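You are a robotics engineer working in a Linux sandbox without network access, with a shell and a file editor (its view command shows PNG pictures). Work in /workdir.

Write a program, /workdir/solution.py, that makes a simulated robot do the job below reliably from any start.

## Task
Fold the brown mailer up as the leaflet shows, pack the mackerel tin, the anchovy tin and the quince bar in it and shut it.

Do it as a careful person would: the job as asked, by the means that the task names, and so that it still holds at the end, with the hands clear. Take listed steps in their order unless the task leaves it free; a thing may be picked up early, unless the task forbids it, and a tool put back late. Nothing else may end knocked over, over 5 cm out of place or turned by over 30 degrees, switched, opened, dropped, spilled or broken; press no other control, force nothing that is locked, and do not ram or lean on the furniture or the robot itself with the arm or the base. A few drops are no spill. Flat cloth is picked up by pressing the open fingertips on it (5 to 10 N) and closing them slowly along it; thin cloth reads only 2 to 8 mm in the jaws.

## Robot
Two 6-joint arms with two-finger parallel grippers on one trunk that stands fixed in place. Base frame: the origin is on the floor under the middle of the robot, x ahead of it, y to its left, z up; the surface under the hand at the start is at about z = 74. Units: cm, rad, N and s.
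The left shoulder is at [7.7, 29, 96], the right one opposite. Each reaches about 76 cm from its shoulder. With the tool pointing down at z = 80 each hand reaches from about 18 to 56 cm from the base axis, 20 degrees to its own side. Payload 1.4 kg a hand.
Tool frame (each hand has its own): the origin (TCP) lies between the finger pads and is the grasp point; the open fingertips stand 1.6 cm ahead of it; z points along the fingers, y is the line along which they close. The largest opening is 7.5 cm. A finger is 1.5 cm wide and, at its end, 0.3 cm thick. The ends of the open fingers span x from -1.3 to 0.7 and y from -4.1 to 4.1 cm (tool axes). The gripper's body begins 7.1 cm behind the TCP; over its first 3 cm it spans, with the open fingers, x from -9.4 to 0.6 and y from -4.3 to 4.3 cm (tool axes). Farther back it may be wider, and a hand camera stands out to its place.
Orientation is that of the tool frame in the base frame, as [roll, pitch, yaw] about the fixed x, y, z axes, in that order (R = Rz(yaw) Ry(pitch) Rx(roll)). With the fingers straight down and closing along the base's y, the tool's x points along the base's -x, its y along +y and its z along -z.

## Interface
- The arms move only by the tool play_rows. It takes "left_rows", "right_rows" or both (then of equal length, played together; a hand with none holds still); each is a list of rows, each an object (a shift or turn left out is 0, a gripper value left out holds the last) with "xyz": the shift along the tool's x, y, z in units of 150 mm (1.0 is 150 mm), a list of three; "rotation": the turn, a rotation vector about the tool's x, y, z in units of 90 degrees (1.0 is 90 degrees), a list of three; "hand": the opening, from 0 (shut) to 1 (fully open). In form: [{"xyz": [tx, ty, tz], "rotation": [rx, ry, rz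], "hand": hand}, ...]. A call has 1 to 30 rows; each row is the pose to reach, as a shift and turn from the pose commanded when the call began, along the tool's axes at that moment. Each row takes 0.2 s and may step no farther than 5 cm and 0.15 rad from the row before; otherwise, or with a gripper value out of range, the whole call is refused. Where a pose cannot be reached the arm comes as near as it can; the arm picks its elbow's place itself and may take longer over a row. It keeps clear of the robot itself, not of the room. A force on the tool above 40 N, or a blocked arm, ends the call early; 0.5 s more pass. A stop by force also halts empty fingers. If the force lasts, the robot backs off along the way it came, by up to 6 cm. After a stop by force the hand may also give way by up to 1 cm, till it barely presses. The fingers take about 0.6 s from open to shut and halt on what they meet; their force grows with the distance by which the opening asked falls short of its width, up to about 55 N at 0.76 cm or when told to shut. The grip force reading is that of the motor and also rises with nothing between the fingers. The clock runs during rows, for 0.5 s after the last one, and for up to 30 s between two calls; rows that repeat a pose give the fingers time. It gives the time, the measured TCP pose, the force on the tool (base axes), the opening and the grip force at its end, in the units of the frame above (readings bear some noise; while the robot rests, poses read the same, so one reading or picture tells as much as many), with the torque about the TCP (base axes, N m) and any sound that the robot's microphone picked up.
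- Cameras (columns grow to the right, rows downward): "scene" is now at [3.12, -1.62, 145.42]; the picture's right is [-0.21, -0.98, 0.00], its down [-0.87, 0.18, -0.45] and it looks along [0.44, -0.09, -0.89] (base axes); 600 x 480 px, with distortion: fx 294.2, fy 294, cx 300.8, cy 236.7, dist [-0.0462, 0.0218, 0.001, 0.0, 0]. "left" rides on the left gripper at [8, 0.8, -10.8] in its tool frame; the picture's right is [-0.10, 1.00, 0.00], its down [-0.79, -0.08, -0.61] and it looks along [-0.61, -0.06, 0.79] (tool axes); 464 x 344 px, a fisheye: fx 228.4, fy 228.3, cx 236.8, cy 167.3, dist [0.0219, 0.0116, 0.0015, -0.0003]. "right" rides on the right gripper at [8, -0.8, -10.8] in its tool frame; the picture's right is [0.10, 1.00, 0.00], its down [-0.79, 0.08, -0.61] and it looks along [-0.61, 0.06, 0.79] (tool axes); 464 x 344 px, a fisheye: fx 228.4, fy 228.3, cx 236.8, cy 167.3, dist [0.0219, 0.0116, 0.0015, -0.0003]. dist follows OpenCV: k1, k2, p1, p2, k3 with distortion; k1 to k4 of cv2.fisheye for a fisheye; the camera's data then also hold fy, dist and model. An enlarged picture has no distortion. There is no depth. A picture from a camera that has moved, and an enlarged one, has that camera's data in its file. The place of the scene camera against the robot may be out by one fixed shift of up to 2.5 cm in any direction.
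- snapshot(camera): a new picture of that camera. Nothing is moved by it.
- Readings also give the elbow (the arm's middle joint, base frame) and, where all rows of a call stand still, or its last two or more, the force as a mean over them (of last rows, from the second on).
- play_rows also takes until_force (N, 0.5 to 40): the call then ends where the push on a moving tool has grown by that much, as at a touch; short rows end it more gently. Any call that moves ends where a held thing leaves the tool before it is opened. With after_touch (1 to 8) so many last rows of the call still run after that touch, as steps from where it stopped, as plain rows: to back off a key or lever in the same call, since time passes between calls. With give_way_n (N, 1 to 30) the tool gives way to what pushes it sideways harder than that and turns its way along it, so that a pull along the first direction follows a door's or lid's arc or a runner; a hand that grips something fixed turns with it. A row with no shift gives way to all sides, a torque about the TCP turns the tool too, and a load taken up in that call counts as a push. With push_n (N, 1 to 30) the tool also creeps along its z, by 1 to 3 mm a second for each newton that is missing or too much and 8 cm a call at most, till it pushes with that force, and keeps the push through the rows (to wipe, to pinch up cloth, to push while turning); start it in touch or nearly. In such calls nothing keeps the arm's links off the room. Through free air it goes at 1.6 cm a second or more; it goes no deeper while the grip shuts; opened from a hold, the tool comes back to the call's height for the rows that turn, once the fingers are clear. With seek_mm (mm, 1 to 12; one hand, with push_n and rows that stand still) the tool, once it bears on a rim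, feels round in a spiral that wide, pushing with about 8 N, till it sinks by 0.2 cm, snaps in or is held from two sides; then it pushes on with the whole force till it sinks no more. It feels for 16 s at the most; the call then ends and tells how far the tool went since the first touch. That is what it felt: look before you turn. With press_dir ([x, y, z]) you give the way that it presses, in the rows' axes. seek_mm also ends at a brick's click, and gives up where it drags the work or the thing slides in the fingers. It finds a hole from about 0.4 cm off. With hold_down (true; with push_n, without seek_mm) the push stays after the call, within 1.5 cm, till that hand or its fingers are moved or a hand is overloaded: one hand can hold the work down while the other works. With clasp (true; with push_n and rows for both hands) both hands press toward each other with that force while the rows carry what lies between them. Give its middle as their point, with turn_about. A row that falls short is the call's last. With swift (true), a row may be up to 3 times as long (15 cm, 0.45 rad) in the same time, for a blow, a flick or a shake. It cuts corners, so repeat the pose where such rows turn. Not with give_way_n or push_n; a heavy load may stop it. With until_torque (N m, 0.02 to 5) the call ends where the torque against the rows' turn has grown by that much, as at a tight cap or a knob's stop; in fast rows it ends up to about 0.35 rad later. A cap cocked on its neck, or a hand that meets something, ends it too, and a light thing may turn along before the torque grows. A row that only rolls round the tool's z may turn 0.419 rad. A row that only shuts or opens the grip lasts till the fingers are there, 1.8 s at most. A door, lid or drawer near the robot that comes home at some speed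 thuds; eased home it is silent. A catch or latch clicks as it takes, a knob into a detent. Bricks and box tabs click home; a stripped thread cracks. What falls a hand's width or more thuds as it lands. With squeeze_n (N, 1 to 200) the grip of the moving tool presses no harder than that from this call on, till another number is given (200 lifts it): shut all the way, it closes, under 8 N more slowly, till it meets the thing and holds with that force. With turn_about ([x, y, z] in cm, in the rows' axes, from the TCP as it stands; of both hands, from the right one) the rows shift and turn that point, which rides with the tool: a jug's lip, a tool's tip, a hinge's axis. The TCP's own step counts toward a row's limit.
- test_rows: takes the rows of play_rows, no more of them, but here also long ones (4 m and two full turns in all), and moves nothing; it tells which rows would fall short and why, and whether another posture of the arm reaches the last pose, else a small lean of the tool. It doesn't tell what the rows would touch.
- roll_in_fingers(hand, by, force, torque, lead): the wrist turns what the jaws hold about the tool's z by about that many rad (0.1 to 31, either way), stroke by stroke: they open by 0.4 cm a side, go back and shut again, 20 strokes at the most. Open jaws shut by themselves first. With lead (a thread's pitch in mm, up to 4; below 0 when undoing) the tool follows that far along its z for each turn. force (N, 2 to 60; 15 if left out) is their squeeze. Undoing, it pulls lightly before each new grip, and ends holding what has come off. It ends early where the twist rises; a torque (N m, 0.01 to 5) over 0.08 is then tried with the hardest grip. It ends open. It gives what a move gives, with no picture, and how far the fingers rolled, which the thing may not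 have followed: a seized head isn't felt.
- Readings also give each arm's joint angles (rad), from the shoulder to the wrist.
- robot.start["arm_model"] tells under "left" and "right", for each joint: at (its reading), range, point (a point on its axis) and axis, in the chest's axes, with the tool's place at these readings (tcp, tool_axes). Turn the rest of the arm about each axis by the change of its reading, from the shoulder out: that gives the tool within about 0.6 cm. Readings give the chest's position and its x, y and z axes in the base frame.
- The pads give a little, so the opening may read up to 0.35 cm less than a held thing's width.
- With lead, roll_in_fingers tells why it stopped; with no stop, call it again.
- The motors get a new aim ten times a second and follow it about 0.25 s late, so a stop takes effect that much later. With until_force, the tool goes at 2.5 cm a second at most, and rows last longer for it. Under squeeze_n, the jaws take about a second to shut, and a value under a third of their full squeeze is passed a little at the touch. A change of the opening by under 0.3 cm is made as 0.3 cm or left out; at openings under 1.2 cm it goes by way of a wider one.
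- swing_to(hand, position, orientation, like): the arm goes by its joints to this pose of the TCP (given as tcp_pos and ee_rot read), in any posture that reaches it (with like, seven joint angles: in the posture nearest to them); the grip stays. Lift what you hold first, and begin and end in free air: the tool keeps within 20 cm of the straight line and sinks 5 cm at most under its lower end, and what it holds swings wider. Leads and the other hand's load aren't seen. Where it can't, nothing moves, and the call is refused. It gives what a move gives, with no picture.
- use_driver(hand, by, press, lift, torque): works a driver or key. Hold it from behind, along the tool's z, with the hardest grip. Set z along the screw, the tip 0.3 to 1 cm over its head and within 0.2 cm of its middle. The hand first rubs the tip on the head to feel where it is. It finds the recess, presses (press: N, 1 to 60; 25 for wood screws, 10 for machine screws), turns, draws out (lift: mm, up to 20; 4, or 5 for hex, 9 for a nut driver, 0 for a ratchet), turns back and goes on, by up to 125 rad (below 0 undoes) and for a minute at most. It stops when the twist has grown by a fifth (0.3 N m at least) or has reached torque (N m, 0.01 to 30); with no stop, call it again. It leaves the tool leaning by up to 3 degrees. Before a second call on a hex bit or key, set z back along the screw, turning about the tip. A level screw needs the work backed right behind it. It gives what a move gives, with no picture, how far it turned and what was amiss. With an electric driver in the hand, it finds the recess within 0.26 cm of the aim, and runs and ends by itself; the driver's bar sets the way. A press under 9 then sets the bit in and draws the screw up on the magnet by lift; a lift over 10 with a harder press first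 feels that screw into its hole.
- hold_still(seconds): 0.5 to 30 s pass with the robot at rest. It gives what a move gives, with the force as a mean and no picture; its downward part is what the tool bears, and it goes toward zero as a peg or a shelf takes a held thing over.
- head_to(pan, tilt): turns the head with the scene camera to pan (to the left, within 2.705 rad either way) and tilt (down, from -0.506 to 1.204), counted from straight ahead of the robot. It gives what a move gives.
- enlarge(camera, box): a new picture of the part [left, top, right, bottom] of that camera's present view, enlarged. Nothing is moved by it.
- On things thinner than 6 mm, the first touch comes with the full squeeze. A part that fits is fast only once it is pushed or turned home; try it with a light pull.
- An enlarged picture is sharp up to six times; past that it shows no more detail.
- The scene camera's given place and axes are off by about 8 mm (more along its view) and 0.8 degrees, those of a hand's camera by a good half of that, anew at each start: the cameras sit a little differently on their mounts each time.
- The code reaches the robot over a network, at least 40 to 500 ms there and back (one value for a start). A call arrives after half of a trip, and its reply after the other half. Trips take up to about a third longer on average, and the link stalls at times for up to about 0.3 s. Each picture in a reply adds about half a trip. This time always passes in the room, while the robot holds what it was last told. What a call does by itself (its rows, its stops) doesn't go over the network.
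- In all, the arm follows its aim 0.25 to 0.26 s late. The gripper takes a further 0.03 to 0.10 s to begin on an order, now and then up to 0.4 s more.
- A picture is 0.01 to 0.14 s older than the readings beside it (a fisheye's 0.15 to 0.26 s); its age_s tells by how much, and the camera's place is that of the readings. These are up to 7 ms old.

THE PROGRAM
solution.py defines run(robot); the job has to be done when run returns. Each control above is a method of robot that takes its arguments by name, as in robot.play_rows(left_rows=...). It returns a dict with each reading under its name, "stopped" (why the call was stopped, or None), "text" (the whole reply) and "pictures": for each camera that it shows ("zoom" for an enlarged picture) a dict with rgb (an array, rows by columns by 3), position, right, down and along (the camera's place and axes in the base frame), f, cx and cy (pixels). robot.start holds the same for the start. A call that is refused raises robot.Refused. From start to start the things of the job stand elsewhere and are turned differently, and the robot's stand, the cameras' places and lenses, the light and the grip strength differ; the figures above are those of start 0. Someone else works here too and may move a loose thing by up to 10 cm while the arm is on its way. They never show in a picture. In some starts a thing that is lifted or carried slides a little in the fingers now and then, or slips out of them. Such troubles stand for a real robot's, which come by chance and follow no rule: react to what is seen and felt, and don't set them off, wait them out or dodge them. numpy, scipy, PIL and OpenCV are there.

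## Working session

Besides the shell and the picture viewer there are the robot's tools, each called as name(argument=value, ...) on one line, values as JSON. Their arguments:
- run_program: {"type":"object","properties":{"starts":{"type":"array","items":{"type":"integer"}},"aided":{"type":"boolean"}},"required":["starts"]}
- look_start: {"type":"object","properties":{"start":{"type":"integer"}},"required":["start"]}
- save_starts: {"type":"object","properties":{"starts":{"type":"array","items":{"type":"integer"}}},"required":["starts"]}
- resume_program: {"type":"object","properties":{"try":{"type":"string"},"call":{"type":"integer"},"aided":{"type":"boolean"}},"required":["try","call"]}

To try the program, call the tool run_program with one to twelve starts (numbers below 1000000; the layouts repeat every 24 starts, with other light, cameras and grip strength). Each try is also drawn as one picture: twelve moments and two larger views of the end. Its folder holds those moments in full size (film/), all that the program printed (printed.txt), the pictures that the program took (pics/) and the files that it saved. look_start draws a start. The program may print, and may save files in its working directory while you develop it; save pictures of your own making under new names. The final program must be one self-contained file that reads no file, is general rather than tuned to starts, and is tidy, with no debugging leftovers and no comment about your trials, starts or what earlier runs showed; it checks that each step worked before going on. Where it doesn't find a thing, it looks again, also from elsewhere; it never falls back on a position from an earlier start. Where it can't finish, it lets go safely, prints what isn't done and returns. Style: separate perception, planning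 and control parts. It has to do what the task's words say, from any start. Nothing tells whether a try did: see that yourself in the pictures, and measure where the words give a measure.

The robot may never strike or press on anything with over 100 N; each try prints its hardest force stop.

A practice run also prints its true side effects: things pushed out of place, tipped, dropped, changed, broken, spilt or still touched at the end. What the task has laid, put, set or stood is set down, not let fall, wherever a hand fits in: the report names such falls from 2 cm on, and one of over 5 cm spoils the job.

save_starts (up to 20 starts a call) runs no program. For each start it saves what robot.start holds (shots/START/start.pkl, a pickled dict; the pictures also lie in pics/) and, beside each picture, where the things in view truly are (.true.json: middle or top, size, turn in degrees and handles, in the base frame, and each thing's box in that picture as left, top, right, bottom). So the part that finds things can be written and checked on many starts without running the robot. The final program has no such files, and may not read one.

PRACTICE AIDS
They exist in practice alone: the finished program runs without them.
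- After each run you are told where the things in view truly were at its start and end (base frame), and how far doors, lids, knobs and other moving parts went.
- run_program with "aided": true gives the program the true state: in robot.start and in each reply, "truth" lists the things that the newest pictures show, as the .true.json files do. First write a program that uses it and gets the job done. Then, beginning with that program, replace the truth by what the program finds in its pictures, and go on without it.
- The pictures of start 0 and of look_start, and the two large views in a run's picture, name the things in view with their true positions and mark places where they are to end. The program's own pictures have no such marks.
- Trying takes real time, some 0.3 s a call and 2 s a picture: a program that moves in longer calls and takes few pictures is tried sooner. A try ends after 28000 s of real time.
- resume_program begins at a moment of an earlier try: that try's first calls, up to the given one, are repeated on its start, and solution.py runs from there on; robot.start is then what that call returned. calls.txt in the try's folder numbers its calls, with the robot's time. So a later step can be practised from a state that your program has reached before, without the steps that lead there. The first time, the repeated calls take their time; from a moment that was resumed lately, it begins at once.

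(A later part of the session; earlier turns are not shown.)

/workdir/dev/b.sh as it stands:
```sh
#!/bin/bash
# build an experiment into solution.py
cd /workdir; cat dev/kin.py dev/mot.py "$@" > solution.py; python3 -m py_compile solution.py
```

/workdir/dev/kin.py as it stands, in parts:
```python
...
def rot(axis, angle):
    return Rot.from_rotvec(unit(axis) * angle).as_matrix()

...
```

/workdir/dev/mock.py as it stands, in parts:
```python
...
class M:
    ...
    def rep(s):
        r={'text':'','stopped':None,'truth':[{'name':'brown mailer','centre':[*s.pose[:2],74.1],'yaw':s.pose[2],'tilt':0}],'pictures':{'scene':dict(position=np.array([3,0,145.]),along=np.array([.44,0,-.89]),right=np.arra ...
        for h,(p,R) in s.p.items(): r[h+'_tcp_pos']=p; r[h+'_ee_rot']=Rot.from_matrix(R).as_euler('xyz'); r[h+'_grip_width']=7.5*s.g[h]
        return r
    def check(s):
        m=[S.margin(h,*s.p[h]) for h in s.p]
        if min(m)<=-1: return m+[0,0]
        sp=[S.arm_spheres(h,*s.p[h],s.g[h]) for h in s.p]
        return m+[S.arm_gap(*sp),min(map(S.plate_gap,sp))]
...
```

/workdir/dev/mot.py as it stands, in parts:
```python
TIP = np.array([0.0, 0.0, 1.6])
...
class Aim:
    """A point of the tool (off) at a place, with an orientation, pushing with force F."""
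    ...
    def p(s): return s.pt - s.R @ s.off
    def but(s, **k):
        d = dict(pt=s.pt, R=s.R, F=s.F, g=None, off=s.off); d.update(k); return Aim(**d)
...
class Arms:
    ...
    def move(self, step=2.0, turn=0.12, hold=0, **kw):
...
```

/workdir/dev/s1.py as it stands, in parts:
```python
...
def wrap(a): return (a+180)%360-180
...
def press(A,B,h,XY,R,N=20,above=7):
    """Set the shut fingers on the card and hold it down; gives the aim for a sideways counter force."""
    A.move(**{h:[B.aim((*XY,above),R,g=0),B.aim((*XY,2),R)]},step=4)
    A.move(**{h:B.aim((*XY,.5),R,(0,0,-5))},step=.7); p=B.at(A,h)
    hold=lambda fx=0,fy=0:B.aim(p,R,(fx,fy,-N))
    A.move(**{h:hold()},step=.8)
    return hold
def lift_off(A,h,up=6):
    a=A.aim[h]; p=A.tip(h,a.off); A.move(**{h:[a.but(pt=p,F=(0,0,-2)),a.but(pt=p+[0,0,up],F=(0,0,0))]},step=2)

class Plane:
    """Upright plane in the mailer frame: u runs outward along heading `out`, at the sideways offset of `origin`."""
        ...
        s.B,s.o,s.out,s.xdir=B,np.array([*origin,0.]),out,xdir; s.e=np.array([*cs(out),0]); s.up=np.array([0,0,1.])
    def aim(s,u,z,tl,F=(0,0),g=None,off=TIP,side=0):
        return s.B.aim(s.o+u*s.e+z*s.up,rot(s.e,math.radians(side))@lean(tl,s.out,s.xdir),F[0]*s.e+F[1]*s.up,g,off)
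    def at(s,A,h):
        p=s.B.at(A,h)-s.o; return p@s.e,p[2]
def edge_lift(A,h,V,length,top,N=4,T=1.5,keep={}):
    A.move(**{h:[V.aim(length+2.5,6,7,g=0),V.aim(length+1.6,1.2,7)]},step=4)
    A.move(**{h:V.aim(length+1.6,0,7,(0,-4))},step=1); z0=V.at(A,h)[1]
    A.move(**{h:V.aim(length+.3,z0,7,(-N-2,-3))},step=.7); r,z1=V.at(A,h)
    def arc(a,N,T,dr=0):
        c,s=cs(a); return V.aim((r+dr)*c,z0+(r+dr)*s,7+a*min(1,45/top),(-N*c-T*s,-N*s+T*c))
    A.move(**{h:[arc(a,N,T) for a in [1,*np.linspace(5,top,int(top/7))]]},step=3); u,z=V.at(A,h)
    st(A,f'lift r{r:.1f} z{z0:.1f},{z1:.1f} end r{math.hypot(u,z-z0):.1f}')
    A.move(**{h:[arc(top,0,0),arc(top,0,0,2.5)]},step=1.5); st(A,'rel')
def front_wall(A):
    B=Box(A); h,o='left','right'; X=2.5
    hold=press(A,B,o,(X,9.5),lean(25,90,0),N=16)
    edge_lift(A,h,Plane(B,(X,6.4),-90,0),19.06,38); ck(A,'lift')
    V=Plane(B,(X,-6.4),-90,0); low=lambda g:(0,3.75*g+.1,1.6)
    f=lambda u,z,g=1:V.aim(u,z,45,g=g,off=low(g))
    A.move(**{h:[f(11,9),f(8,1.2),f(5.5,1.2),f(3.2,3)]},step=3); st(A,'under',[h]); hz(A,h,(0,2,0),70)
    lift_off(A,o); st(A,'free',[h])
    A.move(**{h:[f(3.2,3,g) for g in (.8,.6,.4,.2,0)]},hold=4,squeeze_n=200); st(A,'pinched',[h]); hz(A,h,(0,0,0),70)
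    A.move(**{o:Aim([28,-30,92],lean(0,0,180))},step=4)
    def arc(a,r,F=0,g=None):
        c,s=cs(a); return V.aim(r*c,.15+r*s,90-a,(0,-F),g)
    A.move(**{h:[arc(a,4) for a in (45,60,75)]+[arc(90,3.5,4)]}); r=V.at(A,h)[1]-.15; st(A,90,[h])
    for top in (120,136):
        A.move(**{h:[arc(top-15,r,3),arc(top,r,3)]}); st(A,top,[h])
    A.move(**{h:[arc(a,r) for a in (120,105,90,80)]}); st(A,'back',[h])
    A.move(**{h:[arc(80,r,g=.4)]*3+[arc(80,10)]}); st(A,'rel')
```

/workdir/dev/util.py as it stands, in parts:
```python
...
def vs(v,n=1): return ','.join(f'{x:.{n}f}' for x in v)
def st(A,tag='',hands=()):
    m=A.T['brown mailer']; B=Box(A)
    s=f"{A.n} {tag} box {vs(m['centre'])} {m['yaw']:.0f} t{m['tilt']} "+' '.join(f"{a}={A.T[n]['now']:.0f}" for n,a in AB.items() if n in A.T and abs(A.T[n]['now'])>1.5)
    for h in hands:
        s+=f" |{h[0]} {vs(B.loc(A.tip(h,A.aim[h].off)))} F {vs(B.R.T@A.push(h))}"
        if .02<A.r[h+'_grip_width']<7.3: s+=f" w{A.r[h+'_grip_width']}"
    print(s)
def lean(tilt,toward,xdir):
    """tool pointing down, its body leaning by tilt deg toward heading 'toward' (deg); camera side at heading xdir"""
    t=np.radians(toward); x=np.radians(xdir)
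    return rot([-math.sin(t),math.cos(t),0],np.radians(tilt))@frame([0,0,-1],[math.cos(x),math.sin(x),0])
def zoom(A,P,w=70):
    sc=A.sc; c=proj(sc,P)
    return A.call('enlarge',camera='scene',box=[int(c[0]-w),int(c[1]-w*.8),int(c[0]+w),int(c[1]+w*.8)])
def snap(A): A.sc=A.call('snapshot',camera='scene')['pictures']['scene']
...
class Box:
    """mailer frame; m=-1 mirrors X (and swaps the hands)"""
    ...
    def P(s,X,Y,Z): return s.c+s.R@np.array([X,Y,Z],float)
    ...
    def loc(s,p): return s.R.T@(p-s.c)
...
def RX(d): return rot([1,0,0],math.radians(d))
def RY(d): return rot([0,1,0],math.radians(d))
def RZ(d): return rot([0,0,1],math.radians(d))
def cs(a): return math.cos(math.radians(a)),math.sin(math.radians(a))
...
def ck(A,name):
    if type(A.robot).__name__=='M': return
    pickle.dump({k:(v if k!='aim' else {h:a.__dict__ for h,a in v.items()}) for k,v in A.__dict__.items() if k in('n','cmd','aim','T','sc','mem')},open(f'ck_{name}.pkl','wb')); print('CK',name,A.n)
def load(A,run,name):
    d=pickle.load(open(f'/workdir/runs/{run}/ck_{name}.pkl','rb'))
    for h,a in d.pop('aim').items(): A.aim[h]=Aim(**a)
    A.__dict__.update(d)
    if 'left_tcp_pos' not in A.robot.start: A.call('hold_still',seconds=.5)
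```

```bash
cd /workdir; cat > dev/e1.py <<'E'
def run(robot):
    A=Arms(robot); load(A,'037_start23','drag')
    B=Box(A); h,o=B.L,B.Rt; X=2.5
    hold=press(A,B,o,(X,12),lean(25,90,0),N=14); snap(A)
    for g,al,sd,yw in ((0,0,0,0),(0,7,0,0),(0,14,0,0),(0,7,7,10),(0,7,-7,-10),(0,14,7,10),(0,14,-7,-10),(1,4,0,0),(1,8,0,0),(1,8,7,10),(1,8,-7,-10),(1,14,7,10)):
      res=[]
      for N,fast in ((2.5,0),(5,0),(2.5,1),(5,1)):
        R=RZ(yw)@RY(sd)@lean(al,-90,0); low=(0,3.85*g,1.6)
        f=lambda Y,Z,F=(0,0,0),tl=0:B.aim((X,Y,Z),RX(tl)@R,F,g=g,off=low)
        A.move(**{h:[f(-14.8,2.5),f(-14.2,1),f(-14.2,.4),f(-14.2,0,(0,0,-4))],o:hold()},step=2); z0=B.at(A,h)[2]
        A.move(**{h:f(-12.9+.2*g,z0,(0,N+2,-3))},step=.7); _,y0,z1=B.at(A,h)
        A.move(**{h:[f(y0+Z*Z/50,z0+Z,(0,N,1.5)) for Z in ((.3,1.6,3) if fast else (0,.2,.4,.6,.8,1.1,1.4,1.8,2.2,2.6,3))]},step=3); p=B.at(A,h)
        e=(A.T['front wall']['centre'][2]-74.15)*1.14
        res.append(f"{p[2]-z1-e:.1f}" if e>.6 else 'X')
        A.move(**{h:[f(p[1],p[2]),f(-15,p[2]+.5)]})
      print(g,al,sd,yw,vs([z0,z1,y0]),*res)
E
dev/b.sh dev/util.py dev/s1.py dev/e1.py
```

```text
(no output)
```

resume_program(try="037_start23", call=22, aided=true)

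```text
start 23: the program ran to its end; ended at 407 s after 196 calls; force stops 0; side effects: prize box lid is still touched; picture: runs/040_start23/film.png
truly, at the start (base frame, cm): brown mailer middle [43.9, 2.1, 74.1], turned 170.0 degrees; mackerel tin middle [63.2, 33.2, 75.0], turned 96.0 degrees; brown mailer inside top [43.8, 1.7, 74.3], turned 170.0 degrees; anchovy tin middle [47.4, 36.6, 74.9], turned -20.0 degrees; quince bar middle [51.7, -30.6, 74.9], turned 93.0 degrees; brown mailer right back ear middle [29.5, -4.8, 74.1], turned to 0.0 degrees (shut 90.0, open 0.0); brown mailer right lid wing middle [29.1, -14.6, 74.1], turned to 0.0 degrees (shut 90.0, open 0.0); brown mailer right front ear middle [32.9, 13.7, 74.1], turned to -0.0 degrees (shut 90.0, open 0.0); brown mailer back wall middle [42.2, -7.3, 74.1], turned to -0.0 degrees (shut 90.0, open 0.0); brown mailer lid middle [40.5, -16.5, 74.1], turned to 0.0 degrees (shut 90.0, open 0.0); brown mailer right outer wall middle [30.6, 4.5, 74.1], turned to -0.0 degrees (shut 90.0, open 0.0); brown mailer right wall top middle [27.2, 5.2, 74.1], turned to 0.0 degrees (shut 90.0, open 0.0); brown mailer right inner wall middle [23.8, 5.8, 74.1], turned to 0.0 degrees (shut 90.0, open 0.0); brown mailer front wall middle [45.6, 11.5, 74.1], turned to 0.0 degrees (shut 90.0, open 0.0); brown mailer tuck flap middle [38.8, -25.4, 74.1], turned to -0.0 degrees (shut 90.0, open 0.0); brown mailer left lid wing middle [51.8, -18.7, 74.1], turned to 0.0 degrees (shut 90.0, open 0.0)
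truly, at the end (base frame, cm): brown mailer middle [40.0, 13.2, 74.2], turned 178.0 degrees; mackerel tin middle [63.2, 33.2, 75.0], turned 96.0 degrees; brown mailer inside top [40.0, 12.8, 74.3], turned 178.0 degrees; anchovy tin middle [47.4, 36.6, 74.9], turned -20.0 degrees; quince bar middle [51.7, -30.6, 74.9], turned 93.0 degrees; brown mailer back wall middle [39.7, 3.6, 74.2], turned to -0.4 degrees (shut 90.0, open 0.0); brown mailer lid middle [39.4, -5.8, 74.1], turned to 0.2 degrees (shut 90.0, open 0.0); brown mailer front wall middle [40.3, 22.7, 74.2], turned to 0.3 degrees (shut 90.0, open 0.0); brown mailer right lid wing middle [27.8, -5.5, 74.2], turned to 0.1 degrees (shut 90.0, open 0.0); brown mailer right back ear middle [26.8, 4.1, 74.2], turned to 0.0 degrees (shut 90.0, open 0.0); brown mailer right front ear middle [27.4, 23.0, 74.2], turned to -0.0 degrees (shut 90.0, open 0.0); brown mailer tuck flap middle [39.1, -14.8, 74.2], turned to 0.1 degrees (shut 90.0, open 0.0); brown mailer left lid wing middle [50.9, -6.3, 74.2], turned to 0.1 degrees (shut 90.0, open 0.0); brown mailer left back ear middle [52.5, 3.3, 74.2], turned to 0.0 degrees (shut 90.0, open 0.0); brown mailer left front ear middle [53.1, 22.2, 74.2], turned to -0.0 degrees (shut 90.0, open 0.0); brown mailer right outer wall middle [26.5, 13.6, 74.2], turned to 0.2 degrees (shut 90.0, open 0.0)
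truly, parts that move: brown mailer right back ear turns from 90 (shut) to 0 (open) degrees: 0 at the start, 0 to 0 on the way, 0 at the end; brown mailer right lid wing turns from 90 (shut) to 0 (open) degrees: 0 at the start, 0 to 0.1 on the way, 0.1 at the end; brown mailer right front ear turns from 90 (shut) to 0 (open) degrees: -0 at the start, -0.1 to 0.1 on the way, -0 at the end; brown mailer back wall turns from 90 (shut) to 0 (open) degrees: -0 at the start, -0.7 to 3.6 on the way, -0.4 at the end; brown mailer lid turns from 90 (shut) to 0 (open) degrees: 0 at the start, 0 to 3.6 on the way, 0.2 at the end; brown mailer right outer wall turns from 90 (shut) to 0 (open) degrees: -0 at the start, -0.1 to 0.7 on the way, 0.2 at the end; brown mailer right wall top turns from 90 (shut) to 0 (open) degrees: 0 at the start, 0 to 0 on the way, 0 at the end; brown mailer right inner wall turns from 90 (shut) to 0 (open) degrees: 0 at the start, 0 to 0 on the way, 0 at the end
0 0 0 0 -0.1,-0.0,-12.6 X 0.2 X 0.2
0 7 0 0 -0.1,-0.0,-12.5 X 0.2 X X
0 14 0 0 -0.0,0.1,-12.5 X X X X
0 7 7 10 -0.1,-0.1,-12.6 0.1 0.2 X 0.1
0 7 -7 -10 0.1,0.1,-12.6 X 0.1 X 0.2
0 14 7 10 -0.1,-0.1,-12.5 0.0 0.2 X 0.1
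0 14 -7 -10 0.2,0.2,-12.6 X 0.2 0.1 0.1
1 4 0 0 -0.0,-0.0,-12.5 0.2 0.1 X 0.1
1 8 0 0 -0.1,-0.0,-12.5 0.1 0.1 0.1 0.0
1 8 7 10 -0.1,-0.1,-12.5 0.1 0.1 0.1 0.2
1 8 -7 -10 0.1,0.1,-12.6 0.2 0.1 0.1 0.1
1 14 7 10 -0.1,-0.1,-12.5 0.1 0.1 0.1 0.1
```

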